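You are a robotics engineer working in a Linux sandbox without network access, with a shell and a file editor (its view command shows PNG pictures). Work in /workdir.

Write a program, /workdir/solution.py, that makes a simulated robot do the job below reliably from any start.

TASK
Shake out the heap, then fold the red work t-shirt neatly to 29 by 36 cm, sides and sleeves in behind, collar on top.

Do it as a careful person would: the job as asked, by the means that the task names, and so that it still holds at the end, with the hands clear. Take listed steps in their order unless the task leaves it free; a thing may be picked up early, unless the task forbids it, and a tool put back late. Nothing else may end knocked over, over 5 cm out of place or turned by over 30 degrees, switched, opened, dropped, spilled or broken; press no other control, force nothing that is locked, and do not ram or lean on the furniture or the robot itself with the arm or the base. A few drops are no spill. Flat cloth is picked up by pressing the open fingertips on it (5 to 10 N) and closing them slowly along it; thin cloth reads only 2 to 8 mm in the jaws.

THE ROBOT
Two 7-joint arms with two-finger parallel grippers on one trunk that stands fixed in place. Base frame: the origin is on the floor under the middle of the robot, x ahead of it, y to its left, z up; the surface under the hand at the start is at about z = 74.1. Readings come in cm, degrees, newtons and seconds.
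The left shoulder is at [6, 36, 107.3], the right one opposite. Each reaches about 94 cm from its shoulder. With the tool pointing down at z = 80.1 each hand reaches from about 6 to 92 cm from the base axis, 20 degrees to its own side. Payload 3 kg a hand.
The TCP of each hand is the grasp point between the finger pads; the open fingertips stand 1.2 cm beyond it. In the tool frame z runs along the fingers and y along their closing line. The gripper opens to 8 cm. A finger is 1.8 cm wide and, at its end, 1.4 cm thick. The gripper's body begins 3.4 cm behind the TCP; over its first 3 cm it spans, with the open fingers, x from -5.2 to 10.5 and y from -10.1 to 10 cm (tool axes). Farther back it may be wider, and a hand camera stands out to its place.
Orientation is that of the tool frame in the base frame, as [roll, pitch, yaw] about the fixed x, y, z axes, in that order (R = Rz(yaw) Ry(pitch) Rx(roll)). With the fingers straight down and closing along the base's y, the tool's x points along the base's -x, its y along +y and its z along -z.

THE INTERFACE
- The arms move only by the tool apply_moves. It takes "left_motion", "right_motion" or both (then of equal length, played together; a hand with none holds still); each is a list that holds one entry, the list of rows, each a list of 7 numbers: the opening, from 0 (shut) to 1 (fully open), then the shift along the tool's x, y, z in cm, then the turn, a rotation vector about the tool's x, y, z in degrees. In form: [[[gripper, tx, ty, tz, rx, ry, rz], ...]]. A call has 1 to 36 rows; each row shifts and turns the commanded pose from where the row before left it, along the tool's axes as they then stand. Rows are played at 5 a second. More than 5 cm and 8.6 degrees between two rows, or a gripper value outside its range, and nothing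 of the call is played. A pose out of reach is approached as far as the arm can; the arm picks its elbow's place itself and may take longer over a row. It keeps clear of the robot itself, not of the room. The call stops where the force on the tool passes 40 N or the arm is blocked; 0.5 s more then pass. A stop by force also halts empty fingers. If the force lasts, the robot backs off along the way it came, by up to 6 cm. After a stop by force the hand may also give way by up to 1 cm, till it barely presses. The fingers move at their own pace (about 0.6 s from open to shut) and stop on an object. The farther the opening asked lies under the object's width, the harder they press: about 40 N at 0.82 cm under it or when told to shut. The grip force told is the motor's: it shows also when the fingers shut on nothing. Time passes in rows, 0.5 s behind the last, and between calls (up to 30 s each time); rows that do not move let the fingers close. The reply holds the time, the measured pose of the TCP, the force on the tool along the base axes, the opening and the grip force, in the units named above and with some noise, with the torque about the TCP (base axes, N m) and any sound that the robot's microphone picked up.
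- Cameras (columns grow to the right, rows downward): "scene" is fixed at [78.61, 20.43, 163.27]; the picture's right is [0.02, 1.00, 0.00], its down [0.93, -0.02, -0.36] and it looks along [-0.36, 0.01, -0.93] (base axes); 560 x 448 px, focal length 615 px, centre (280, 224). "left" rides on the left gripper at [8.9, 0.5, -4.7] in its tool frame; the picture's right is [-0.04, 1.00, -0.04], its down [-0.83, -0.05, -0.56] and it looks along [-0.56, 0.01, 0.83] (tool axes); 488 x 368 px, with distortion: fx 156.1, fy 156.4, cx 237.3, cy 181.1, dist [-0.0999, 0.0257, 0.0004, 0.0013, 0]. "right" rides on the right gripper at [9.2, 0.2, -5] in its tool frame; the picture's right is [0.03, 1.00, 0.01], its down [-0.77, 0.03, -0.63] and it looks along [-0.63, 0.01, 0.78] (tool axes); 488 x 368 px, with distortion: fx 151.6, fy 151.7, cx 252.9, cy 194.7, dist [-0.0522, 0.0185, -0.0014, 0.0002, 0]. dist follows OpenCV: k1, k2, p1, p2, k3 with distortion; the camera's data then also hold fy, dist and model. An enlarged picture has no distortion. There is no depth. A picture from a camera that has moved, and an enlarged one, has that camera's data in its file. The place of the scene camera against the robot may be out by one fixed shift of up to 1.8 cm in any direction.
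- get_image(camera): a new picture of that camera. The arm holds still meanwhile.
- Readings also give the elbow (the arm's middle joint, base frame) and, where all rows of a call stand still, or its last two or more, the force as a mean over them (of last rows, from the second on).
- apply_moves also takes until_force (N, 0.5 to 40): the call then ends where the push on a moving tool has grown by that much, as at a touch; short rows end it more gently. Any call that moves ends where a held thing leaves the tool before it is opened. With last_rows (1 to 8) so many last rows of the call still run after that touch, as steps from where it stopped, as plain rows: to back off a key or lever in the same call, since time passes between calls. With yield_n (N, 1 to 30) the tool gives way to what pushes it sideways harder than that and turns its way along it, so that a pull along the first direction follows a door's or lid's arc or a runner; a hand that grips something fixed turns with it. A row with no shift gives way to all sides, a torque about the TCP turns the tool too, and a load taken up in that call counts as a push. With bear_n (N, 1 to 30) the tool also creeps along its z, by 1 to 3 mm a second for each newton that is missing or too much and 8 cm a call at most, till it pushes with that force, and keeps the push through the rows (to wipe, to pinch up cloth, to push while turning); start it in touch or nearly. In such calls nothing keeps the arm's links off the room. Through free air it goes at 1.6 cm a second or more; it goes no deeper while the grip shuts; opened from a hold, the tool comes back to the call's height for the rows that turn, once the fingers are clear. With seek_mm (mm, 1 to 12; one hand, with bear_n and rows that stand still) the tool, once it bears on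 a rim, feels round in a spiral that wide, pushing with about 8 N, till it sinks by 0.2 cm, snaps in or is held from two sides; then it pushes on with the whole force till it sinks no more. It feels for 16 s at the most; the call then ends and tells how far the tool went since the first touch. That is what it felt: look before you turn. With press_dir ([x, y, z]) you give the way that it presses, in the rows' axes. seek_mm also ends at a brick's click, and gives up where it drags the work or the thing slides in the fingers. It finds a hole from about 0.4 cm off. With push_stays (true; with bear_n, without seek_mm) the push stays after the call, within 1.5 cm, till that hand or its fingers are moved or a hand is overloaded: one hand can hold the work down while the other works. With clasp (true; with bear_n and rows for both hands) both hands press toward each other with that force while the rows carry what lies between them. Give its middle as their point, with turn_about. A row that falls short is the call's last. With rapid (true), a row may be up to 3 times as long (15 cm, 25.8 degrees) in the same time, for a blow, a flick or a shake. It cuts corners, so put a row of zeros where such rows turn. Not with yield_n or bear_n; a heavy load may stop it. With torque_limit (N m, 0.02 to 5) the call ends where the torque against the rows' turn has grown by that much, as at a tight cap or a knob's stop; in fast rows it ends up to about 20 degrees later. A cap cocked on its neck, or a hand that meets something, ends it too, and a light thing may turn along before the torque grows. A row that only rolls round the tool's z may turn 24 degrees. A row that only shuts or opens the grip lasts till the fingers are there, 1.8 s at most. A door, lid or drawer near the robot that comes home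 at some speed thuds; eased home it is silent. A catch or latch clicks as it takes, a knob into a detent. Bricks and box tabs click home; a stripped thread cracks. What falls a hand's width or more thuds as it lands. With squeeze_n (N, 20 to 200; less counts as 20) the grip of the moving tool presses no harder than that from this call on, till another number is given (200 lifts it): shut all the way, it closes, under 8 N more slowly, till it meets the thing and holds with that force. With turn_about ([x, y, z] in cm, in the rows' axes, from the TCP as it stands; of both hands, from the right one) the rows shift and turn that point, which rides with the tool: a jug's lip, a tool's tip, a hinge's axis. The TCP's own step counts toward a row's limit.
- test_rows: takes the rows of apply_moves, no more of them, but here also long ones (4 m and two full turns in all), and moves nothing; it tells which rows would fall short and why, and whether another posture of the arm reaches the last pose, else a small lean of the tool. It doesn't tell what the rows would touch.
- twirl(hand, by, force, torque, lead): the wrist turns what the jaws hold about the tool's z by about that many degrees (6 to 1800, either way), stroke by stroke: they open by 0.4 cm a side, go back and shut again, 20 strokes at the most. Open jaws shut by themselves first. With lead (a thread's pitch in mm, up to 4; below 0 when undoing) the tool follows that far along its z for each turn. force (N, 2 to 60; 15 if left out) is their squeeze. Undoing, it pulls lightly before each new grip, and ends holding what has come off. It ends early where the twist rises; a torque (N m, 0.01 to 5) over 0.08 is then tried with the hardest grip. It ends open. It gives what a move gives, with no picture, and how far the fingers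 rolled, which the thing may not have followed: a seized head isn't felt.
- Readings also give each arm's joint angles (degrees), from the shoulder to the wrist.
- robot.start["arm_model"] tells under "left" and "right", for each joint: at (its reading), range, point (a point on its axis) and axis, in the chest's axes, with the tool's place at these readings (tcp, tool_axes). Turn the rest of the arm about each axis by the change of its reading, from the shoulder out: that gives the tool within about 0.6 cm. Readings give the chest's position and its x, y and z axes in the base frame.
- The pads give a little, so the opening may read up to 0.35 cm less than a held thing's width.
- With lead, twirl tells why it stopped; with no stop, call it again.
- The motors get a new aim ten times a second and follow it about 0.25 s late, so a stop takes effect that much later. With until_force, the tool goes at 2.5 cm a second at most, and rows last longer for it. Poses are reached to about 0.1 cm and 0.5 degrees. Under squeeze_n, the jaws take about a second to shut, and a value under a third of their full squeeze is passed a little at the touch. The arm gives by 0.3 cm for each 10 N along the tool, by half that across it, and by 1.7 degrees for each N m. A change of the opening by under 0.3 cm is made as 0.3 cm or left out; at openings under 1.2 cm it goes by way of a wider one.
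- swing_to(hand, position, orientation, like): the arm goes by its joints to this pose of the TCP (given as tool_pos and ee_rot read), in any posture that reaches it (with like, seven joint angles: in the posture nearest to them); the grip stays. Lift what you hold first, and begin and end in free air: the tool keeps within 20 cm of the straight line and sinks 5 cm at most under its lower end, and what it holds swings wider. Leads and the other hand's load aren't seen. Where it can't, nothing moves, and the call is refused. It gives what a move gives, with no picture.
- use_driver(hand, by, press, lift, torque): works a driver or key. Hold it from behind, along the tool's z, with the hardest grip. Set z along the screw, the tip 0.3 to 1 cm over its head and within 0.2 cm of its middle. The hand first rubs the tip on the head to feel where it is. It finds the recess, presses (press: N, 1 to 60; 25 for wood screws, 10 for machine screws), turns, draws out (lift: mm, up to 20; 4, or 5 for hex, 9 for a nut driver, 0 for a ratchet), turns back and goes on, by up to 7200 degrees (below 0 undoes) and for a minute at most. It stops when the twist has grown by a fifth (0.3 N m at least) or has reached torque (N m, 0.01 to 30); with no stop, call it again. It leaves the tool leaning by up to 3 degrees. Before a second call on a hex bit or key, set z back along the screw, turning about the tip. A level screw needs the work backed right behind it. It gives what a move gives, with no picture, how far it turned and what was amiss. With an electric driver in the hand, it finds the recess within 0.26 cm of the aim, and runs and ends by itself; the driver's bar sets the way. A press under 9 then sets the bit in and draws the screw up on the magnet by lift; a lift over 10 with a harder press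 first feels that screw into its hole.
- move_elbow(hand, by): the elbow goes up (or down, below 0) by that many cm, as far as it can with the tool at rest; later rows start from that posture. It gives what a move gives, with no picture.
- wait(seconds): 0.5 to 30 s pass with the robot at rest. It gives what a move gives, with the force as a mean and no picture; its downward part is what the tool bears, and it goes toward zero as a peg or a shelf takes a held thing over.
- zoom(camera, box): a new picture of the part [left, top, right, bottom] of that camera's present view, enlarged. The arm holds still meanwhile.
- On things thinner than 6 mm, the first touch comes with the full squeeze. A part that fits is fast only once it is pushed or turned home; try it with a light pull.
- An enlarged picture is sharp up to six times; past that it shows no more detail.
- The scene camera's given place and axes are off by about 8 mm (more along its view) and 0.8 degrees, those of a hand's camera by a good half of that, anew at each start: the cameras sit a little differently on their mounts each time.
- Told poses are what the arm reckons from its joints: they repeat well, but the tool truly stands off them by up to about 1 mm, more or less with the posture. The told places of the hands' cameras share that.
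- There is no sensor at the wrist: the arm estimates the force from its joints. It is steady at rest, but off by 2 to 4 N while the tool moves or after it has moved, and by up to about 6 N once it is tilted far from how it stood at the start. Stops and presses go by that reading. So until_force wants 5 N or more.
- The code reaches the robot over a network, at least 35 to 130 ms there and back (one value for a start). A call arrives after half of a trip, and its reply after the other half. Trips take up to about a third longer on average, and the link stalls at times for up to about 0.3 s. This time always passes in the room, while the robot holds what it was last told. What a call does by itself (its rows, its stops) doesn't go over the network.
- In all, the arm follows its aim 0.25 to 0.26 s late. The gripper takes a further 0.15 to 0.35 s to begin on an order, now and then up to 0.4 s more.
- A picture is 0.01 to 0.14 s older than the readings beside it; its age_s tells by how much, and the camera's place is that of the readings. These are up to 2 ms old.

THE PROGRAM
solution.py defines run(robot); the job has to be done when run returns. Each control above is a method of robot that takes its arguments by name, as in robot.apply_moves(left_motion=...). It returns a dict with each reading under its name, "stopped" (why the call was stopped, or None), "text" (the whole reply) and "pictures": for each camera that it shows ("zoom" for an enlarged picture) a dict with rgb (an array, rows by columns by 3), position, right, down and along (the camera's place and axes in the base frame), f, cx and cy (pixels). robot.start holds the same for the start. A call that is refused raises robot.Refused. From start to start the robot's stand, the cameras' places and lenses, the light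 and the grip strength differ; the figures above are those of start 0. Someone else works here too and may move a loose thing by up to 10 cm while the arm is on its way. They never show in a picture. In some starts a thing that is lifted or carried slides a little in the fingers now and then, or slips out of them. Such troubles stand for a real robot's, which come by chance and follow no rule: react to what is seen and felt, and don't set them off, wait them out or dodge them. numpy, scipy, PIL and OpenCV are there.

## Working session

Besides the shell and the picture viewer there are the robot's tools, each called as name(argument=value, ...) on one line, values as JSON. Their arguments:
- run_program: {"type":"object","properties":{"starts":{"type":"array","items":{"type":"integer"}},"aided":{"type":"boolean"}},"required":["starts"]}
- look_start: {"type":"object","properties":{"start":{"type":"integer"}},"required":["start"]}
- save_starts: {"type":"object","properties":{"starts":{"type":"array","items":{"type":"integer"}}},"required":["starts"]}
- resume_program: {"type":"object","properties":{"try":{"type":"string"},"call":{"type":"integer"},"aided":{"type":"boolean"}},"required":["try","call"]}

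Start 0 reads:
t: 0.0
left_tool_pos: [44.85, 45.44, 105.7]
left_ee_rot: [-179.9, 0.1, -179.9]
left_ft_force: [0.0, 0.0, 0.0]
left_ft_torque: [0.0, 0.0, 0.0]
left_finger_gap: 8.0
left_finger_force: 0.0
left_joint angles: [-16.1, -25.0, 2.3, 146.5, 1.2, 58.5, -14.5]
left_elbow: [0.4, 34.0, 139.4]
right_tool_pos: [40.95, -3.23, 107.83]
right_ee_rot: [-180.0, 0.0, -180.0]
right_ft_force: [0.0, 0.0, 0.0]
right_ft_torque: [0.0, 0.0, 0.0]
right_finger_gap: 8.0
right_finger_force: 0.1
right_joint angles: [37.3, -12.0, 5.6, 130.9, 1.3, 61.1, 42.2]
right_elbow: [6.69, -34.5, 139.9]
chest position: [-0.01, 0.01, 107.3]
chest axes: [[1.0, 0.0, 0.0], [0.0, 1.0, 0.0], [0.0, 0.0, 1.0]]
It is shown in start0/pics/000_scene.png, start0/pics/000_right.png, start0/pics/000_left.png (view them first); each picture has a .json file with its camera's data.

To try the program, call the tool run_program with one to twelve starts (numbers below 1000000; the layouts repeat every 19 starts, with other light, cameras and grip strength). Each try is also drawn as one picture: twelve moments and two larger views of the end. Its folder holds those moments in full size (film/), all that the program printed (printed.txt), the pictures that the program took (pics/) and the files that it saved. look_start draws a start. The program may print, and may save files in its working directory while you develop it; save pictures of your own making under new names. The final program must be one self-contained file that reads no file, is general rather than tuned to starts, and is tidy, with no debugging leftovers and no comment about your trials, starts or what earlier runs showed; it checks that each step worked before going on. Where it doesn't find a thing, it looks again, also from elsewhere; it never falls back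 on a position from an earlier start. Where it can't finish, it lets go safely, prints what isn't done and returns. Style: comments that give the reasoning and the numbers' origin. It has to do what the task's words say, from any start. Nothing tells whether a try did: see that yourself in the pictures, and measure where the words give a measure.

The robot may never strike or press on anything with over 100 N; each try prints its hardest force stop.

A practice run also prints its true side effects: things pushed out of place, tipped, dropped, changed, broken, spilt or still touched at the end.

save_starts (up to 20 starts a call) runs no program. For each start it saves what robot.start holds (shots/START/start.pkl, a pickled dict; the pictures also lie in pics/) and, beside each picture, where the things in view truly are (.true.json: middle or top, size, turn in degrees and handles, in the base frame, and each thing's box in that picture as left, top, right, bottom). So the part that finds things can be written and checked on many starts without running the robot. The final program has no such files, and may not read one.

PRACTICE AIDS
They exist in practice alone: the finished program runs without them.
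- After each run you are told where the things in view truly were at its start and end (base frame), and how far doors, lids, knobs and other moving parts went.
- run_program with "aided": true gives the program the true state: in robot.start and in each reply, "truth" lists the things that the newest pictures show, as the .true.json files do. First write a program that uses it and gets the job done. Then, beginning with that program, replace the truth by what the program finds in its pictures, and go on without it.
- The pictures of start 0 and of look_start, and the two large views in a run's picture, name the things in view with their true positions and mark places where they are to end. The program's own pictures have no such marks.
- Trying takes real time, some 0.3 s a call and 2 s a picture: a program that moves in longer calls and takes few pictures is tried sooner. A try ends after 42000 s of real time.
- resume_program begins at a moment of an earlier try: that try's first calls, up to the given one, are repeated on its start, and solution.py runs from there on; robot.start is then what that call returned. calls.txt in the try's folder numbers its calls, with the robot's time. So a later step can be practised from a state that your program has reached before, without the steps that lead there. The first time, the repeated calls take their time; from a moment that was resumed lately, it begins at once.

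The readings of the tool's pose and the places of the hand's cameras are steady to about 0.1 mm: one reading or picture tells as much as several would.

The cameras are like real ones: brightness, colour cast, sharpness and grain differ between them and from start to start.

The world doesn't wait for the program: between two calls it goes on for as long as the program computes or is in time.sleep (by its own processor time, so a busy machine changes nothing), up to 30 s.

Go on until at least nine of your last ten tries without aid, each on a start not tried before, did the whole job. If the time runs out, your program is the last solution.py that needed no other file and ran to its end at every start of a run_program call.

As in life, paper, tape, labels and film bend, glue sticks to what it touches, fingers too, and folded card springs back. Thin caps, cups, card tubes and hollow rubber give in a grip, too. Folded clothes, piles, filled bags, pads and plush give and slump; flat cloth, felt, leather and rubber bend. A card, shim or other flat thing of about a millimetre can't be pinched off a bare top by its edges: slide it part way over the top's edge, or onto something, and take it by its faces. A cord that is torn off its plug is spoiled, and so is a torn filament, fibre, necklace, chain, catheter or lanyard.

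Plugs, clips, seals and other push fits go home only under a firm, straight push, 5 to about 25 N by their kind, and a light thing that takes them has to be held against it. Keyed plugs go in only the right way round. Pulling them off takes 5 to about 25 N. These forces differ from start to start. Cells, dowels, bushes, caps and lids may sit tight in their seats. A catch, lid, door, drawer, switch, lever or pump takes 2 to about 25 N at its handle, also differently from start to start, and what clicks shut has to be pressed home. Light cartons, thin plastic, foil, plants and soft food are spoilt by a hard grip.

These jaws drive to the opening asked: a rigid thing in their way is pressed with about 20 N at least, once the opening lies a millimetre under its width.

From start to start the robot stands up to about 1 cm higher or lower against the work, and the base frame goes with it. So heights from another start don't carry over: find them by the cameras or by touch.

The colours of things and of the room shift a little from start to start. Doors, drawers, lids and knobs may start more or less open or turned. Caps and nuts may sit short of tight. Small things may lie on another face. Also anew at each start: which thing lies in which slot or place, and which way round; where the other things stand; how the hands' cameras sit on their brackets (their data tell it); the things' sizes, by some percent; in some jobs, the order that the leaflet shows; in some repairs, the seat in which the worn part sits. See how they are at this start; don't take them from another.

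```bash
cd /workdir && ls -laR . | head -50 && cat start0/pics/*.json && nproc && free -g && python3 -c "import sys, numpy, scipy, cv2; print(sys.version, numpy.__version__, scipy.__version__, cv2.__version__)"
```

```text
.:
total 16
drwxr-xr-x  4 agent agent 4096 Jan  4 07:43 .
drwxr-xr-x 22 root  root  4096 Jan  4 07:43 ..
drwxr-xr-x  2 agent agent 4096 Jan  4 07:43 pics
drwxr-xr-x  3 agent agent 4096 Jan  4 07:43 start0

./pics:
total 8
drwxr-xr-x 2 agent agent 4096 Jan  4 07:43 .
drwxr-xr-x 4 agent agent 4096 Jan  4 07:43 ..

./start0:
total 12
drwxr-xr-x 3 agent agent 4096 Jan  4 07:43 .
drwxr-xr-x 4 agent agent 4096 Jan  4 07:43 ..
drwxr-xr-x 2 agent agent 4096 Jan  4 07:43 pics

./start0/pics:
total 748
drwxr-xr-x 2 agent agent   4096 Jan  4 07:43 .
drwxr-xr-x 3 agent agent   4096 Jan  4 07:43 ..
-rw-r--r-- 1 agent agent    273 Jan  1  1970 000_left.json
-rw-r--r-- 1 agent agent 209324 Jan  1  1970 000_left.png
-rw-r--r-- 1 agent agent    276 Jan  1  1970 000_right.json
-rw-r--r-- 1 agent agent 178376 Jan  1  1970 000_right.png
-rw-r--r-- 1 agent agent    195 Jan  1  1970 000_scene.json
-rw-r--r-- 1 agent agent 351746 Jan  1  1970 000_scene.png
{"position": [35.97, 46.07, 110.41], "right": [0.0348, 0.9989, 0.0325], "down": [0.8283, -0.0471, 0.5582], "along": [0.559, 0.0074, -0.8291], "f": 156.1, "cx": 237.3, "cy": 181.1, "fy": 156.4, "dist": [-0.0999, 0.0257, 0.0004, 0.0013, 0], "model": "radial", "age_s": 0.028}{"position": [31.85, -3.08, 112.83], "right": [-0.0334, 0.9994, -0.0107], "down": [0.7754, 0.0327, 0.6305], "along": [0.6306, 0.0127, -0.7761], "f": 151.6, "cx": 252.9, "cy": 194.7, "fy": 151.7, "dist": [-0.0522, 0.0185, -0.0014, 0.0002, 0], "model": "radial", "age_s": 0.026}{"position": [78.61, 20.43, 163.27], "right": [0.0197, 0.9998, 0.0], "down": [0.9335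, -0.0184, -0.3582], "along": [-0.3581, 0.0071, -0.9336], "f": 615.4, "cx": 280.0, "cy": 224.0, "age_s": 0.125}2
               total        used        free      shared  buff/cache   available
Mem:               3           0           3           0           0           3
Swap:              0           0           0
3.13.15 (main, Aug  5 2026, 12:25:43) [GCC 15.3.0] 2.3.5 1.16.1 4.12.0
```

View /workdir/start0/pics/000_scene.png

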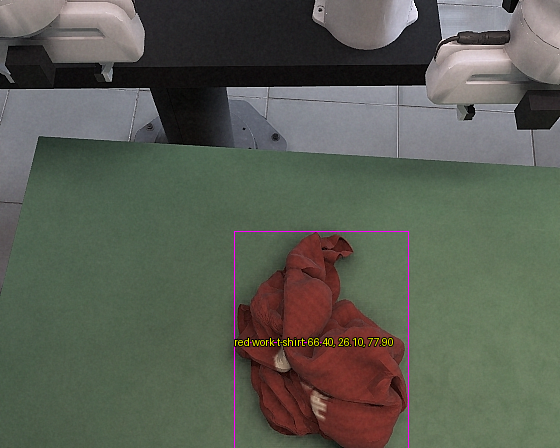

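View /workdir/start0/pics/000_right.png

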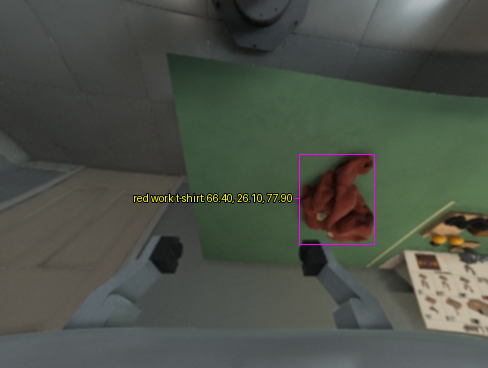

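View /workdir/start0/pics/000_left.png

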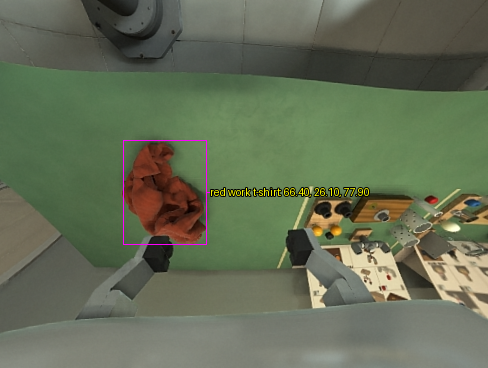

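save_starts(starts=[0,1,2,3,4,5,6,7,8,9,10,11,12,13,14,15,16,17,18])

```text
shots/0: start.pkl, pics/000_scene.true.json, pics/000_right.true.json, pics/000_left.true.json
shots/1: start.pkl, pics/000_scene.true.json, pics/000_right.true.json, pics/000_left.true.json
shots/2: start.pkl, pics/000_scene.true.json, pics/000_right.true.json, pics/000_left.true.json
shots/3: start.pkl, pics/000_scene.true.json, pics/000_right.true.json, pics/000_left.true.json
shots/4: start.pkl, pics/000_scene.true.json, pics/000_right.true.json, pics/000_left.true.json
shots/5: start.pkl, pics/000_scene.true.json, pics/000_right.true.json, pics/000_left.true.json
shots/6: start.pkl, pics/000_scene.true.json, pics/000_right.true.json, pics/000_left.true.json
shots/7: start.pkl, pics/000_scene.true.json, pics/000_right.true.json, pics/000_left.true.json
shots/8: start.pkl, pics/000_scene.true.json, pics/000_right.true.json, pics/000_left.true.json
shots/9: start.pkl, pics/000_scene.true.json, pics/000_right.true.json, pics/000_left.true.json
shots/10: start.pkl, pics/000_scene.true.json, pics/000_right.true.json, pics/000_left.true.json
shots/11: start.pkl, pics/000_scene.true.json, pics/000_right.true.json, pics/000_left.true.json
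shots/12: start.pkl, pics/000_scene.true.json, pics/000_right.true.json, pics/000_left.true.json
shots/13: start.pkl, pics/000_scene.true.json, pics/000_right.true.json, pics/000_left.true.json
shots/14: start.pkl, pics/000_scene.true.json, pics/000_right.true.json, pics/000_left.true.json
shots/15: start.pkl, pics/000_scene.true.json, pics/000_right.true.json, pics/000_left.true.json
shots/16: start.pkl, pics/000_scene.true.json, pics/000_right.true.json, pics/000_left.true.json
shots/17: start.pkl, pics/000_scene.true.json, pics/000_right.true.json, pics/000_left.true.json
shots/18: start.pkl, pics/000_scene.true.json, pics/000_right.true.json, pics/000_left.true.json
```

```bash
cd /workdir && ls -R shots | head -40; cat shots/0/pics/*.true.json
```

```text
shots:
0
1
10
11
12
13
14
15
16
17
18
2
3
4
5
6
7
8
9

shots/0:
pics
start.pkl

shots/0/pics:
000_left.json
000_left.png
000_left.true.json
000_right.json
000_right.png
000_right.true.json
000_scene.json
000_scene.png
000_scene.true.json

shots/1:
pics
start.pkl

{"time_s": 0.0, "things": [{"name": "red work t-shirt", "centre": [66.4, 26.1, 77.9], "corners": [[48.2, 29.7, 74.9], [59.1, 14.1, 74.3], [76.2, 19.7, 75.1], [73.8, 36.4, 80.8]], "top_z": 86.5, "own_corners": [[67.4, 33.2, 74.3], [67.1, 23.2, 74.3], [48.3, 28.9, 74.2], [73.8, 30.1, 74.2]], "lies_open": 0.14, "neck": [60.5, 19.2, 74.3], "box": [123, 140, 206, 244]}]}{"time_s": 0.0, "things": [{"name": "red work t-shirt", "centre": [66.4, 26.1, 77.9], "corners": [[48.2, 29.7, 74.9], [59.1, 14.1, 74.3], [76.2, 19.7, 75.1], [73.8, 36.4, 80.8]], "top_z": 86.5, "own_corners": [[67.4, 33.2, 74.3], [67.1, 23.2, 74.3], [48.3, 28.9, 74.2], [73.8, 30.1, 74.2]], "lies_open": 0.14, "neck": [60.5, 19.2, 74.3], "box": [299, 154, 374, 244]}]}{"time_s": 0.0, "things": [{"name":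 "red work t-shirt", "centre": [66.4, 26.1, 77.9], "corners": [[48.2, 29.7, 74.9], [59.1, 14.1, 74.3], [76.2, 19.7, 75.1], [73.8, 36.4, 80.8]], "top_z": 86.5, "own_corners": [[67.4, 33.2, 74.3], [67.1, 23.2, 74.3], [48.3, 28.9, 74.2], [73.8, 30.1, 74.2]], "lies_open": 0.14, "neck": [60.5, 19.2, 74.3], "box": [234, 231, 408, 448]}]}
```

```bash
cd /workdir && mkdir -p tools view && cat > tools/mont.py <<'E'
import sys, cv2, numpy as np
def mont(ims, cols, labels=None, scale=1.0):
    ims=[cv2.resize(i,None,fx=scale,fy=scale,interpolation=cv2.INTER_AREA if scale<1 else cv2.INTER_CUBIC) if scale!=1 else i for i in ims]
    h=max(i.shape[0] for i in ims); w=max(i.shape[1] for i in ims)
    rows=(len(ims)+cols-1)//cols
    out=np.zeros((rows*h,cols*w,3),np.uint8)
    for k,i in enumerate(ims):
        if i.ndim==2: i=cv2.cvtColor(i,cv2.COLOR_GRAY2BGR)
        r,c=divmod(k,cols)
        out[r*h:r*h+i.shape[0],c*w:c*w+i.shape[1]]=i
        if labels: cv2.putText(out,str(labels[k]),(c*w+3,r*h+14),0,0.5,(0,255,255),1)
    return out
if __name__=='__main__':
    out,cols,scale=sys.argv[1],int(sys.argv[2]),float(sys.argv[3])
    fs=sys.argv[4:]
    cv2.imwrite(out,mont([cv2.imread(f) for f in fs],cols,[f[-28:] for f in fs],scale))
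E
python3 tools/mont.py view/scenes.png 5 0.65 $(for i in $(seq 0 18); do echo shots/$i/pics/000_scene.png; done)
python3 tools/mont.py view/lefts.png 5 0.75 $(for i in $(seq 0 18); do echo shots/$i/pics/000_left.png; done)
python3 tools/mont.py view/rights.png 5 0.75 $(for i in $(seq 0 18); do echo shots/$i/pics/000_right.png; done)
python3 - <<'E'
import pickle, json
for i in range(19):
    s=pickle.load(open(f'shots/{i}/start.pkl','rb'))
    t=json.load(open(f'shots/{i}/pics/000_scene.true.json'))
    print(i,s['left_tool_pos'],s['right_tool_pos'],s['pictures']['scene']['position'],s['pictures']['scene']['along'],s['pictures']['scene']['f'], s['chest position'])
    print('   ',t['things'])
s=pickle.load(open(f'shots/0/start.pkl','rb'))
for k,v in s.items():
    if k!='pictures': print(k,':',v)
print(s['pictures']['left'].keys())
E
```

```text
0 [44.85, 45.44, 105.7] [40.95, -3.23, 107.83] [ 78.61  20.43 163.27] [-0.3581  0.0071 -0.9336] 615.4 [-0.01, 0.01, 107.3]
    [{'name': 'red work t-shirt', 'centre': [66.4, 26.1, 77.9], 'corners': [[48.2, 29.7, 74.9], [59.1, 14.1, 74.3], [76.2, 19.7, 75.1], [73.8, 36.4, 80.8]], 'top_z': 86.5, 'own_corners': [[67.4, 33.2, 74.3], [67.1, 23.2, 74.3], [48.3, 28.9, 74.2], [73.8, 30.1, 74.2]], 'lies_open': 0.14, 'neck': [60.5, 19.2, 74.3], 'box': [234, 231, 408, 448]}]
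1 [36.12, 36.92, 104.0] [60.44, 1.17, 101.52] [ 62.66  10.28 159.18] [-0.2586  0.2288 -0.9385] 615.4 [-0.0, 0.01, 107.29]
    [{'name': 'red work t-shirt', 'centre': [62.9, 23.5, 78.0], 'corners': [[55.8, 30.3, 79.8], [55.3, 15.0, 73.9], [77.0, 16.1, 74.3], [70.7, 33.9, 74.6]], 'top_z': 88.1, 'own_corners': [[63.1, 14.1, 74.0], [61.1, 24.7, 73.8], [74.9, 14.7, 74.8], [56.6, 17.0, 73.7]], 'lies_open': 0.12, 'neck': [66.7, 34.2, 74.1], 'box': [256, 293, 436, 448]}]
2 [43.4, 41.31, 102.19] [40.61, -6.0, 110.29] [ 42.53  17.99 166.62] [ 0.2625 -0.0177 -0.9648] 615.4 [-0.0, -0.0, 107.29]
    [{'name': 'red work t-shirt', 'centre': [69.9, 20.8, 78.2], 'corners': [[56.6, 29.4, 74.5], [61.3, 11.1, 74.8], [76.5, 13.4, 80.0], [78.3, 28.6, 74.1]], 'top_z': 88.3, 'own_corners': [[70.5, 30.1, 74.2], [71.6, 19.5, 74.0], [58.7, 30.5, 75.0], [76.8, 26.7, 73.9]], 'lies_open': 0.12, 'neck': [65.2, 10.4, 74.3], 'box': [175, 133, 312, 302]}]
3 [47.5, 33.58, 109.73] [40.71, -5.3, 110.13] [ 75.1   13.72 160.21] [-0.3535  0.0119 -0.9354] 615.4 [0.01, -0.01, 107.3]
    [{'name': 'red work t-shirt', 'centre': [65.1, 18.0, 78.3], 'corners': [[58.5, 25.4, 80.0], [56.7, 10.2, 74.2], [78.4, 9.4, 74.6], [73.7, 27.7, 74.9]], 'top_z': 88.3, 'own_corners': [[64.5, 8.6, 74.2], [63.4, 19.3, 74.0], [76.3, 8.2, 75.1], [58.2, 12.1, 74.0]], 'lies_open': 0.12, 'neck': [69.8, 28.4, 74.3], 'box': [231, 309, 394, 448]}]
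4 [40.41, 31.9, 102.2] [65.96, -15.42, 111.2] [ 37.77  17.05 166.63] [ 0.2891 -0.1839 -0.9395] 615.4 [0.01, 0.01, 107.29]
    [{'name': 'red work t-shirt', 'centre': [61.9, 14.3, 78.0], 'corners': [[50.0, 10.9, 77.8], [73.4, 4.1, 74.2], [76.0, 21.5, 74.2], [64.6, 27.7, 75.6]], 'top_z': 86.1, 'own_corners': [[63.7, 6.4, 74.2], [65.6, 17.3, 74.2], [70.2, 7.1, 74.2], [56.6, 10.0, 74.1]], 'lies_open': 0.14, 'neck': [70.7, 26.9, 74.4], 'box': [122, 210, 293, 366]}]
5 [40.85, 43.97, 109.92] [48.53, 0.97, 101.86] [ 76.08  24.06 159.42] [-0.4073 -0.0099 -0.9132] 615.4 [-0.02, -0.01, 107.3]
    [{'name': 'red work t-shirt', 'centre': [60.0, 32.1, 78.6], 'corners': [[47.1, 40.0, 75.6], [54.8, 20.8, 78.6], [67.5, 22.6, 80.9], [69.0, 44.9, 75.0]], 'top_z': 87.5, 'own_corners': [[61.0, 40.0, 74.9], [64.6, 34.5, 75.0], [49.0, 41.7, 76.0], [68.0, 42.7, 74.9]], 'lies_open': 0.14, 'neck': [60.0, 23.5, 75.2], 'box': [240, 281, 442, 448]}]
6 [42.66, 43.76, 102.92] [51.36, 2.25, 106.83] [ 71.03  18.57 157.63] [-0.3129  0.1122 -0.9431] 615.4 [0.01, 0.0, 107.3]
    [{'name': 'red work t-shirt', 'centre': [62.4, 23.7, 77.1], 'corners': [[51.6, 27.8, 79.9], [54.7, 10.0, 74.1], [73.7, 17.7, 74.1], [73.3, 31.3, 73.6]], 'top_z': 86.5, 'own_corners': [[65.8, 32.1, 73.4], [67.6, 21.2, 73.3], [52.7, 27.9, 74.0], [72.7, 28.7, 73.2]], 'lies_open': 0.14, 'neck': [54.0, 10.8, 73.7], 'box': [186, 270, 400, 448]}]
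7 [37.68, 46.5, 104.65] [62.72, 1.42, 103.18] [ 54.35  28.36 165.25] [-0.1057 -0.0519 -0.993 ] 615.4 [0.01, -0.0, 107.28]
    [{'name': 'red work t-shirt', 'centre': [59.1, 30.7, 78.5], 'corners': [[51.2, 36.6, 80.2], [52.5, 21.3, 74.4], [73.9, 25.0, 74.8], [65.6, 42.0, 75.1]], 'top_z': 88.5, 'own_corners': [[60.4, 21.4, 74.4], [57.2, 31.7, 74.3], [72.1, 23.4, 75.3], [53.6, 23.5, 74.2]], 'lies_open': 0.12, 'neck': [61.6, 41.8, 74.5], 'box': [211, 249, 378, 413]}]
8 [41.84, 39.13, 104.72] [48.38, -3.82, 103.73] [ 72.72   7.79 160.2 ] [-0.3376  0.2596 -0.9048] 615.4 [-0.01, 0.0, 107.29]
    [{'name': 'red work t-shirt', 'centre': [64.4, 26.8, 78.3], 'corners': [[50.2, 33.9, 74.6], [56.9, 16.2, 74.9], [71.7, 20.2, 80.0], [71.8, 35.5, 74.2]], 'top_z': 88.3, 'own_corners': [[64.0, 36.2, 74.2], [66.2, 25.7, 74.0], [52.2, 35.3, 75.0], [70.6, 33.4, 74.0]], 'lies_open': 0.12, 'neck': [60.8, 16.0, 74.3], 'box': [270, 269, 457, 448]}]
9 [48.47, 31.76, 106.73] [40.58, -6.12, 106.15] [ 54.96  17.84 162.94] [ 0.0266 -0.0805 -0.9964] 615.4 [-0.0, -0.0, 107.29]
    [{'name': 'red work t-shirt', 'centre': [67.9, 16.6, 79.2], 'corners': [[54.8, 25.7, 75.5], [58.9, 7.2, 75.8], [74.1, 9.0, 80.9], [76.5, 24.2, 75.1]], 'top_z': 89.2, 'own_corners': [[68.8, 25.9, 75.1], [69.5, 15.2, 74.9], [57.0, 26.8, 76.0], [75.0, 22.3, 74.9]], 'lies_open': 0.12, 'neck': [62.8, 6.4, 75.2], 'box': [115, 159, 296, 341]}]
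10 [38.19, 45.33, 106.7] [40.82, 4.27, 108.5] [ 48.04  30.21 162.22] [-0.104  -0.0122 -0.9945] 615.4 [0.0, 0.01, 107.31]
    [{'name': 'red work t-shirt', 'centre': [52.4, 36.6, 77.5], 'corners': [[39.1, 37.7, 74.4], [50.8, 24.9, 78.7], [67.5, 40.7, 74.6], [61.4, 52.4, 74.1]], 'top_z': 90.3, 'own_corners': [[46.0, 41.0, 74.0], [51.5, 30.6, 74.8], [41.0, 39.4, 74.9], [61.8, 49.8, 73.7]], 'lies_open': 0.15, 'neck': [57.1, 29.7, 73.9], 'box': [234, 233, 427, 444]}]
11 [40.97, 41.86, 109.6] [58.89, -1.97, 103.04] [ 77.4   15.23 161.66] [-0.3812  0.1416 -0.9136] 615.4 [0.01, -0.01, 107.3]
    [{'name': 'red work t-shirt', 'centre': [66.0, 22.7, 78.3], 'corners': [[52.4, 30.8, 74.7], [57.7, 12.6, 75.0], [72.8, 15.5, 80.1], [74.1, 30.8, 74.2]], 'top_z': 88.4, 'own_corners': [[66.3, 32.0, 74.3], [67.7, 21.4, 74.1], [54.5, 32.0, 75.1], [72.7, 28.8, 74.0]], 'lies_open': 0.12, 'neck': [61.7, 12.1, 74.4], 'box': [214, 285, 387, 448]}]
12 [44.19, 38.08, 106.05] [40.72, -5.25, 106.83] [ 72.92   8.09 161.9 ] [-0.3027  0.181  -0.9357] 615.4 [-0.01, -0.0, 107.29]
    [{'name': 'red work t-shirt', 'centre': [67.7, 19.2, 77.5], 'corners': [[54.5, 28.1, 73.8], [58.8, 9.7, 74.1], [74.0, 11.6, 79.3], [76.2, 26.8, 73.4]], 'top_z': 87.5, 'own_corners': [[68.5, 28.5, 73.5], [69.3, 17.8, 73.3], [56.7, 29.2, 74.3], [74.7, 24.9, 73.2]], 'lies_open': 0.12, 'neck': [62.7, 8.9, 73.6], 'box': [244, 267, 427, 448]}]
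13 [40.68, 55.93, 100.32] [56.64, 11.28, 104.37] [ 69.11  48.31 157.32] [-0.3351 -0.2495 -0.9085] 615.4 [-0.0, -0.0, 107.33]
    [{'name': 'red work t-shirt', 'centre': [56.9, 38.6, 77.0], 'corners': [[47.3, 28.9, 73.5], [58.9, 25.9, 74.0], [67.9, 49.1, 75.5], [52.8, 52.7, 74.2]], 'top_z': 86.4, 'own_corners': [[58.2, 25.9, 73.8], [53.5, 35.9, 73.6], [66.9, 38.7, 73.7], [50.2, 27.9, 73.5]], 'lies_open': 0.15, 'neck': [51.9, 51.2, 73.5], 'box': [202, 281, 395, 448]}, {'name': 'black lamp holder', 'centre': [53.6, 87.5, 76.4], 'size': [5.6, 5.6, 4.8], 'yaw': -82.0, 'tilt': 0, 'foot_top_z': [74.0, 78.8]}]
14 [52.3, 44.33, 111.78] [40.9, -3.85, 108.99] [ 76.61  26.91 161.26] [-0.407  -0.0628 -0.9113] 601.2 [-0.0, 0.01, 107.32]
    [{'name': 'red work t-shirt', 'centre': [60.6, 23.1, 77.8], 'corners': [[51.5, 31.5, 79.5], [53.9, 12.5, 78.3], [65.4, 10.4, 74.7], [72.3, 31.7, 74.4]], 'top_z': 88.2, 'own_corners': [[63.2, 10.3, 74.0], [60.5, 23.6, 73.8], [72.7, 30.6, 74.5], [56.8, 13.5, 73.8]], 'lies_open': 0.12, 'neck': [66.3, 34.5, 73.9], 'box': [189, 286, 366, 448]}]
15 [39.59, 50.23, 109.05] [58.77, 10.24, 103.35] [ 54.38  44.17 160.88] [-0.171  -0.2386 -0.956 ] 615.4 [-0.01, 0.01, 107.3]
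    [{'name': 'red work t-shirt', 'centre': [53.9, 36.3, 78.0], 'corners': [[45.5, 41.5, 79.8], [48.2, 26.4, 73.9], [69.2, 32.0, 74.3], [59.3, 48.1, 74.6]], 'top_z': 88.1, 'own_corners': [[56.0, 27.2, 74.0], [51.9, 37.1, 73.8], [67.4, 30.2, 74.8], [49.0, 28.7, 73.7]], 'lies_open': 0.12, 'neck': [55.4, 47.6, 74.1], 'box': [142, 271, 333, 448]}]
16 [43.95, 52.7, 104.34] [47.91, 7.66, 105.93] [ 32.89  25.81 161.26] [ 0.2787  0.1007 -0.9551] 615.4 [0.03, 0.02, 107.29]
    [{'name': 'red work t-shirt', 'centre': [58.3, 38.4, 78.5], 'corners': [[42.9, 42.5, 74.8], [53.0, 26.5, 75.1], [66.8, 33.4, 80.2], [63.8, 48.4, 74.4]], 'top_z': 88.5, 'own_corners': [[56.0, 47.5, 74.4], [60.3, 37.7, 74.3], [44.6, 44.3, 75.3], [63.0, 46.2, 74.2]], 'lies_open': 0.12, 'neck': [57.0, 27.1, 74.5], 'box': [194, 137, 348, 313]}]
17 [42.45, 39.14, 111.09] [67.05, -12.21, 106.4] [ 81.36   2.24 164.62] [-0.4282  0.2488 -0.8687] 615.4 [0.0, 0.0, 107.29]
    [{'name': 'red work t-shirt', 'centre': [63.7, 19.2, 78.4], 'corners': [[52.8, 24.2, 77.9], [52.7, 10.1, 74.8], [74.8, 12.7, 75.8], [74.2, 27.9, 78.6]], 'top_z': 88.1, 'own_corners': [[61.0, 8.2, 74.9], [59.6, 19.2, 74.6], [74.8, 12.7, 75.8], [54.1, 12.0, 74.6]], 'lies_open': 0.13, 'neck': [65.9, 30.0, 74.8], 'box': [222, 292, 415, 448]}]
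18 [37.56, 55.65, 103.32] [59.45, 11.35, 101.36] [ 36.57  30.85 163.83] [ 0.1429 -0.0149 -0.9896] 615.4 [0.0, 0.0, 107.31]
    [{'name': 'red work t-shirt', 'centre': [54.7, 36.7, 77.4], 'corners': [[46.3, 41.9, 79.2], [48.9, 26.8, 73.3], [70.0, 32.2, 73.7], [60.2, 48.5, 74.0]], 'top_z': 87.5, 'own_corners': [[56.8, 27.5, 73.4], [52.7, 37.5, 73.2], [68.2, 30.5, 74.2], [49.8, 29.1, 73.1]], 'lies_open': 0.12, 'neck': [56.3, 48.0, 73.5], 'box': [133, 88, 289, 259]}]
stopped : None
text : t: 0.0
left_tool_pos: [44.85, 45.44, 105.7]
left_ee_rot: [-179.9, 0.1, -179.9]
left_ft_force: [0.0, 0.0, 0.0]
left_ft_torque: [0.0, 0.0, 0.0]
left_finger_gap: 8.0
left_finger_force: 0.0
left_joint angles: [-16.1, -25.0, 2.3, 146.5, 1.2, 58.5, -14.5]
left_elbow: [0.4, 34.0, 139.4]
right_tool_pos: [40.95, -3.23, 107.83]
right_ee_rot: [-180.0, 0.0, -180.0]
right_ft_force: [0.0, 0.0, 0.0]
right_ft_torque: [0.0, 0.0, 0.0]
right_finger_gap: 8.0
right_finger_force: 0.1
right_joint angles: [37.3, -12.0, 5.6, 130.9, 1.3, 61.1, 42.2]
right_elbow: [6.69, -34.5, 139.9]
chest position: [-0.01, 0.01, 107.3]
chest axes: [[1.0, 0.0, 0.0], [0.0, 1.0, 0.0], [0.0, 0.0, 1.0]]
t : 0.0
left_tool_pos : [44.85, 45.44, 105.7]
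left_ee_rot : [-179.9, 0.1, -179.9]
left_ft_force : [0.0, 0.0, 0.0]
left_ft_torque : [0.0, 0.0, 0.0]
left_finger_gap : 8.0
left_finger_force : 0.0
left_joint angles : [-16.1, -25.0, 2.3, 146.5, 1.2, 58.5, -14.5]
left_elbow : [0.4, 34.0, 139.4]
right_tool_pos : [40.95, -3.23, 107.83]
right_ee_rot : [-180.0, 0.0, -180.0]
right_ft_force : [0.0, 0.0, 0.0]
right_ft_torque : [0.0, 0.0, 0.0]
right_finger_gap : 8.0
right_finger_force : 0.1
right_joint angles : [37.3, -12.0, 5.6, 130.9, 1.3, 61.1, 42.2]
right_elbow : [6.69, -34.5, 139.9]
chest position : [-0.01, 0.01, 107.3]
chest axes : [[1.0, 0.0, 0.0], [0.0, 1.0, 0.0], [0.0, 0.0, 1.0]]
arm_model : {'left': {'at': [-16.12, -25.04, 2.32, 146.51, 1.23, 58.46, -14.52], 'range': [[-164.0, 164.0], [-99.0, 99.0], [-164.0, 164.0], [6.0, 174.0], [-164.0, 164.0], [-33.0, 179.0], [-209.0, 119.0]], 'point': [[6.0, 36.0, 0.0], [6.0, 36.0, 0.0], [-6.85, 32.29, 28.63], [0.42, 34.04, 32.12], [36.31, 43.23, 19.1], [36.31, 43.23, 19.1], [44.84, 45.45, 8.41]], 'axis': [[0.0, 0.0, -1.0], [-0.2777, 0.9607, 0.0], [0.4066, 0.1175, -0.906], [-0.2422, 0.9701, 0.0172], [-0.8252, -0.2152, 0.5223], [-0.2531, 0.9674, -0.0012], [-0.0012, 0.0009, 1.0]], 'slides': [False, False, False, False, False, False, False], 'tcp': [44.85, 45.44, -1.59], 'tool_axes': [[-1.0, -0.0025, -0.0012], [-0.0025, 1.0, -0.0009], [0.0012, -0.0009, -1.0]]}, 'right': {'at': [37.28, -12.04, 5.63, 130.94, 1.32, 61.08, 42.16], 'range': [[-164.0, 164.0], [-99.0, 99.0], [-164.0, 164.0], [6.0, 174.0], [-164.0, 164.0], [-33.0, 179.0], [-209.0, 119.0]], 'point': [[6.0, -36.0, 0.0], [6.0, -36.0, 0.0], [0.76, -39.99, 30.91], [6.66, -34.48, 32.62], [34.41, -9.12, 21.25], [34.41, -9.12, 21.25], [40.93, -3.22, 10.54]], 'axis': [[0.0, 0.0, 1.0], [-0.6057, 0.7957, 0.0], [-0.1659, -0.1263, 0.978],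 [-0.6791, 0.7338, -0.0204], [0.6489, 0.587, -0.4841], [-0.671, 0.7415, -0.0003], [-0.0002, -0.0005, -1.0]], 'slides': [False, False, False, False, False, False, False], 'tcp': [40.93, -3.23, 0.54], 'tool_axes': [[-1.0, 0.0003, 0.0002], [0.0003, 1.0, -0.0005], [-0.0002, -0.0005, -1.0]]}}
dict_keys(['position', 'right', 'down', 'along', 'f', 'cx', 'cy', 'fy', 'dist', 'model', 'age_s', 'rgb'])
```

View /workdir/view/scenes.png

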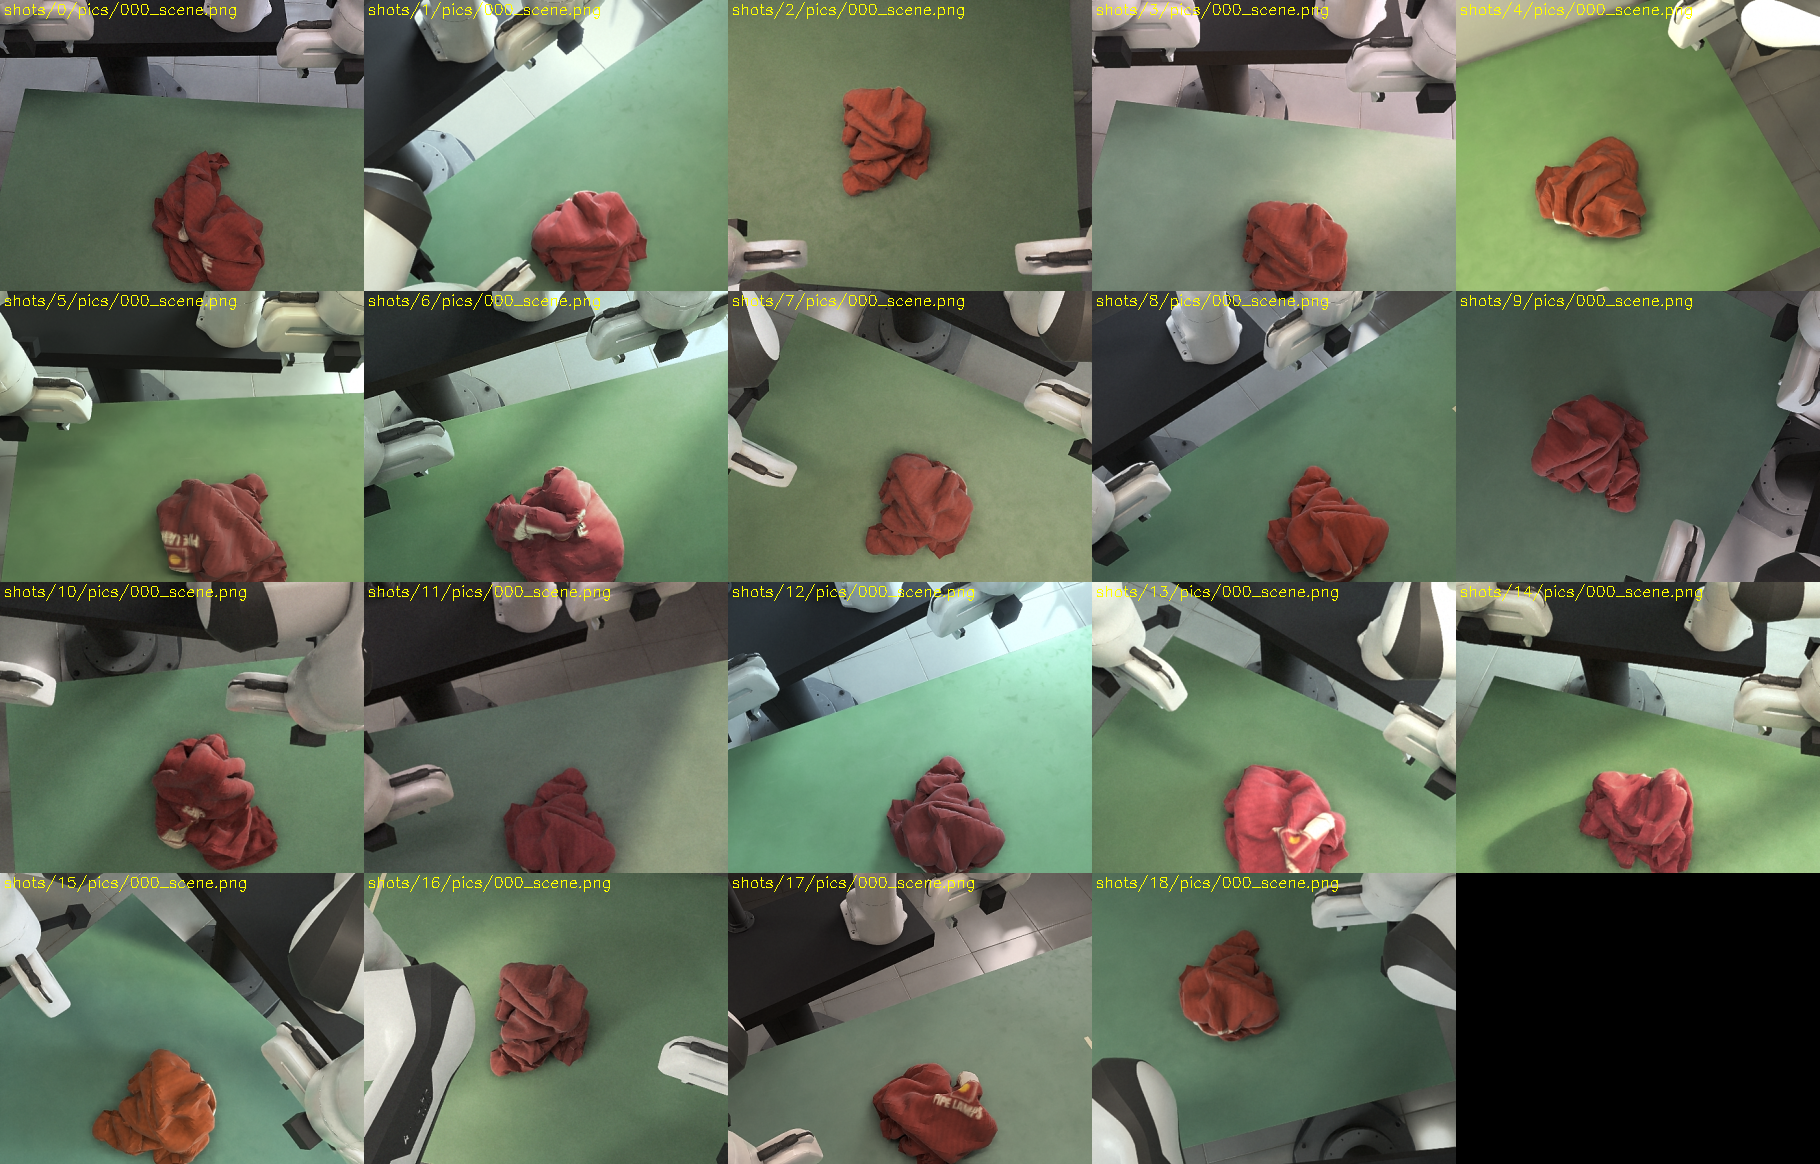

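View /workdir/view/lefts.png

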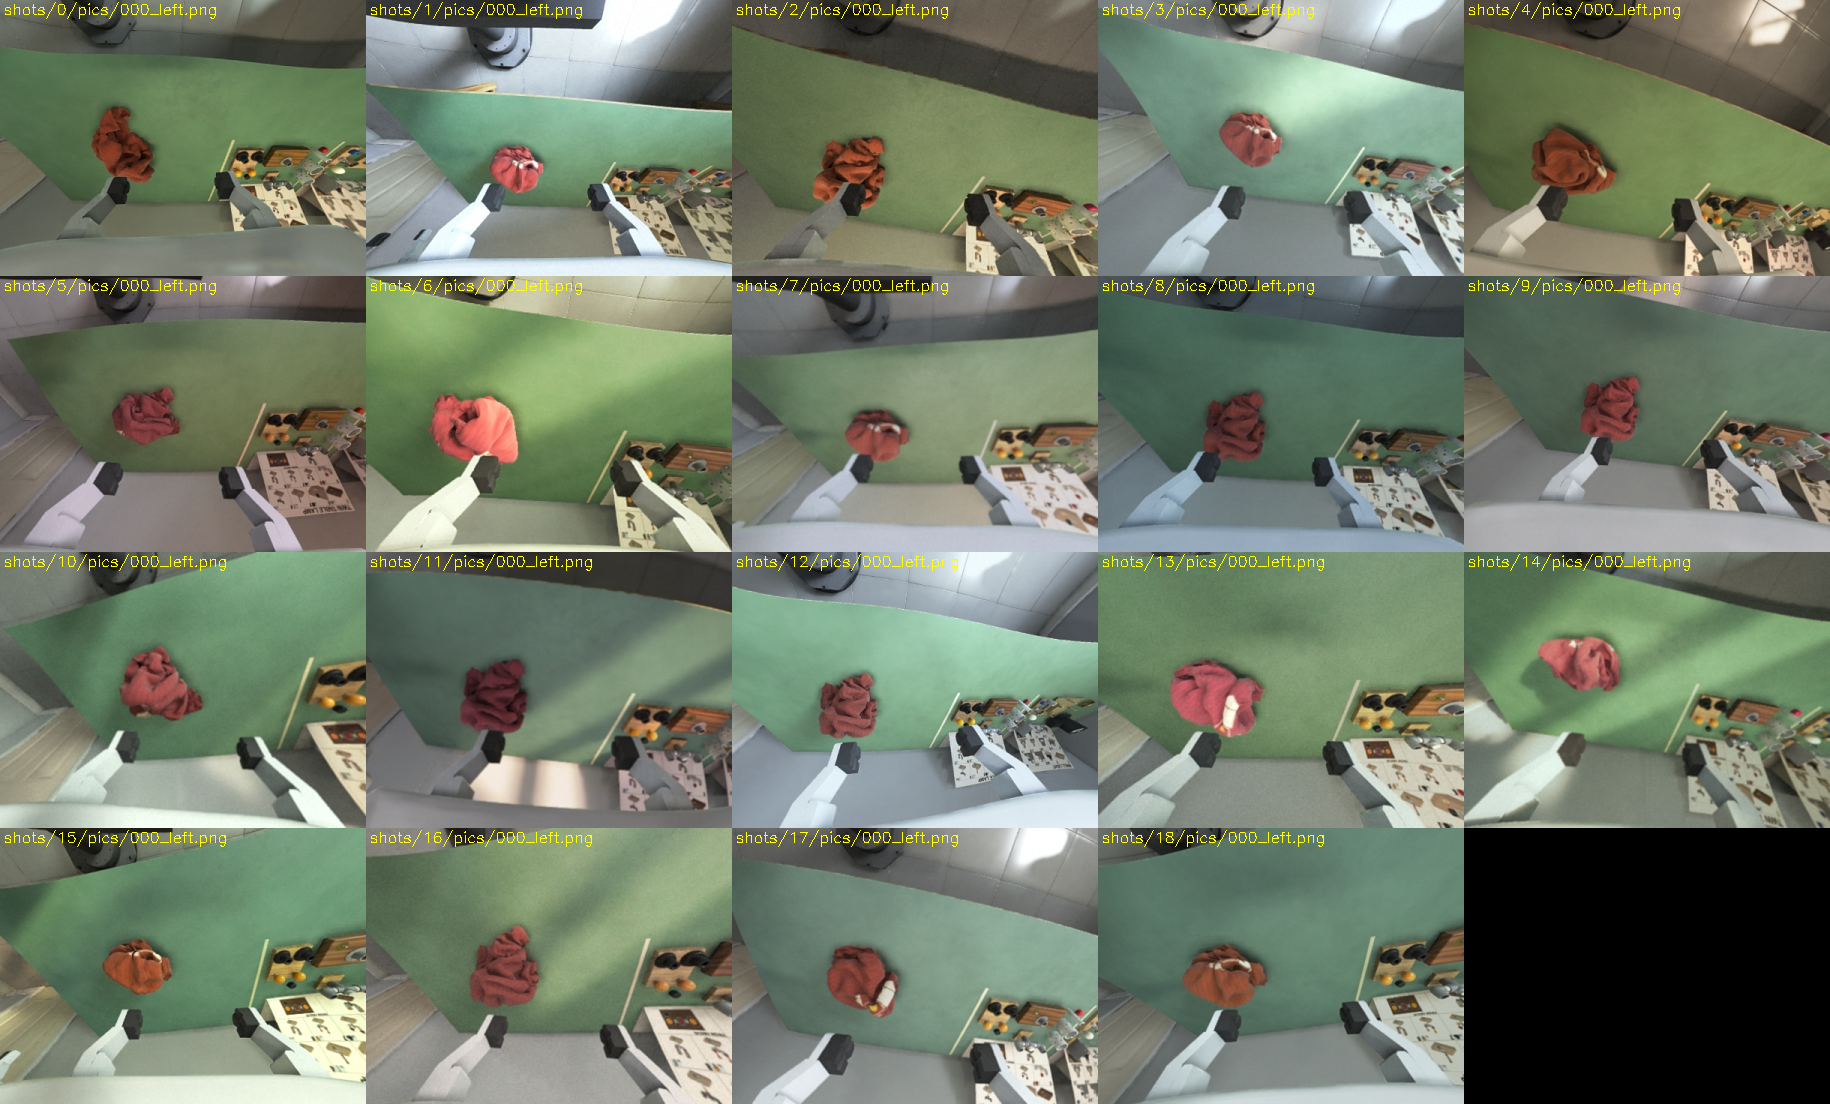

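View /workdir/view/rights.png

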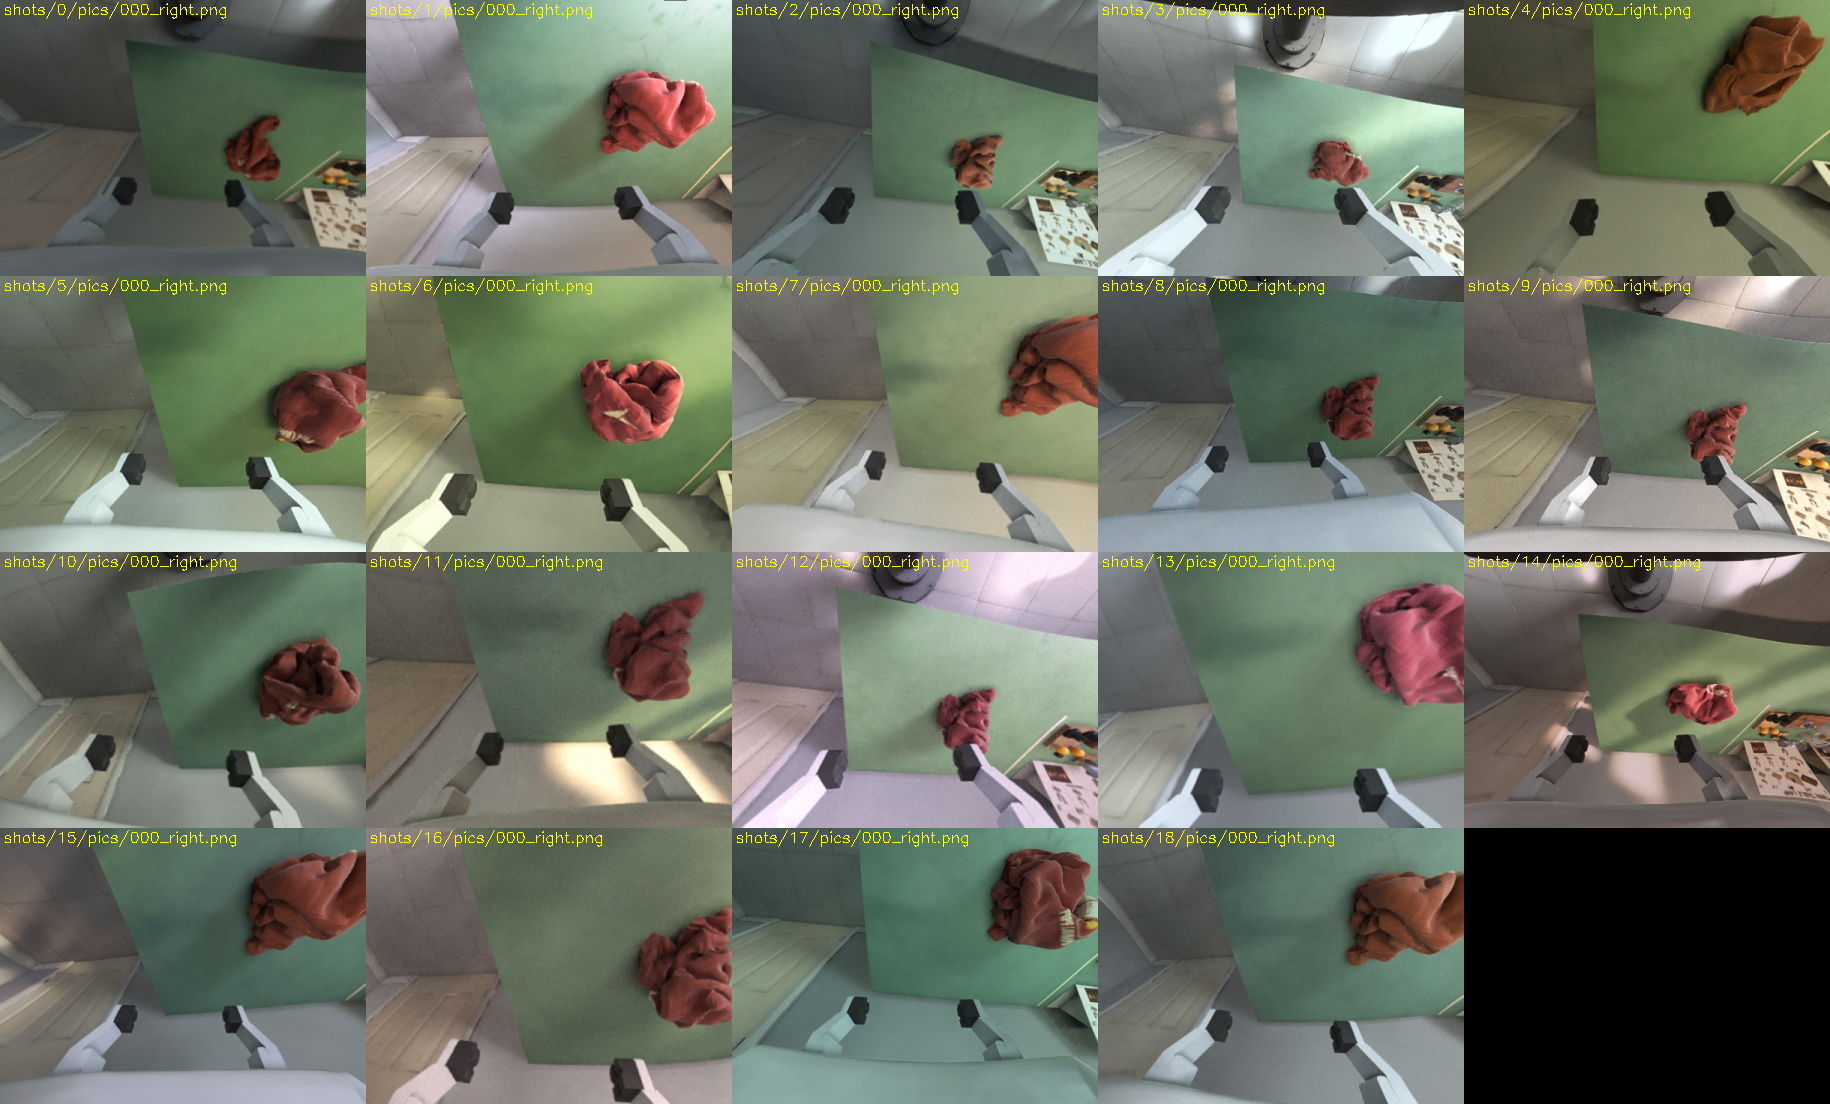

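```bash
cd /workdir && cat > tools/geo.py <<'E'
import numpy as np, cv2, json, pickle
def project(pic, P):
    P=np.asarray(P,float); d=P-np.asarray(pic['position'])
    z=d@np.asarray(pic['along']); zz=np.where(z>1e-3,z,1e-3)
    x=d@np.asarray(pic['right'])/zz; y=d@np.asarray(pic['down'])/zz
    r2=x*x+y*y
    ok=z>1e-3
    if pic.get('dist') is not None:
        k1,k2,p1,p2,k3=pic['dist']
        s=1+k1*r2+k2*r2**2+k3*r2**3
        x,y=x*s+2*p1*x*y+p2*(r2+2*x*x), y*s+p1*(r2+2*y*y)+2*p2*x*y
        ok&=r2<6
    return np.stack([pic['cx']+pic['f']*x, pic['cy']+pic.get('fy',pic['f'])*y],-1), ok
def ortho(pic,z,x0=0,x1=120,y0=-60,y1=110,s=3):
    xs=np.arange(x1,x0,-1/s); ys=np.arange(y1,y0,-1/s)
    X,Y=np.meshgrid(xs,ys,indexing='ij')
    uv,ok=project(pic,np.stack([X,Y,np.full_like(X,z)],-1))
    uv[~ok]=-10
    return cv2.remap(np.ascontiguousarray(pic['rgb']),uv[...,0].astype('f4'),uv[...,1].astype('f4'),cv2.INTER_LINEAR)
def grid(im,x0=0,x1=120,y0=-60,y1=110,s=3,step=20):
    im=im.copy()
    for x in range(int(np.ceil(x0/step))*step,x1,step):
        r=int((x1-x)*s); cv2.line(im,(0,r),(im.shape[1],r),(90,90,90),1); cv2.putText(im,str(x),(0,r),0,.35,(255,255,0),1)
    for y in range(int(np.ceil(y0/step))*step,y1,step):
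        c=int((y1-y)*s); cv2.line(im,(c,0),(c,im.shape[0]),(90,90,90),1); cv2.putText(im,str(y),(c,im.shape[0]-3),0,.35,(255,255,0),1)
    return im
def loadpic(png):
    p=json.load(open(png[:-4]+'.json')); p['rgb']=cv2.imread(png)[...,::-1].copy()
    for k in ('position','right','down','along'): p[k]=np.array(p[k])
    return p
E
python3 - <<'E'
import sys; sys.path.insert(0,'tools')
from geo import *; from mont import mont
ims=[]
for i in range(19):
    s=pickle.load(open(f'shots/{i}/start.pkl','rb'))
    a=ortho(s['pictures']['left'],74,s=2.2); b=ortho(s['pictures']['right'],74,s=2.2)
    c=int(2.2*(110-(s['left_tool_pos'][1]+s['right_tool_pos'][1])/2))
    a[:,c:]=b[:,c:]
    ims.append(grid(a,s=2.2)[...,::-1])
cv2.imwrite('view/o.png',mont(ims,5,list(range(19))))
E
```

```text
(no output)
```

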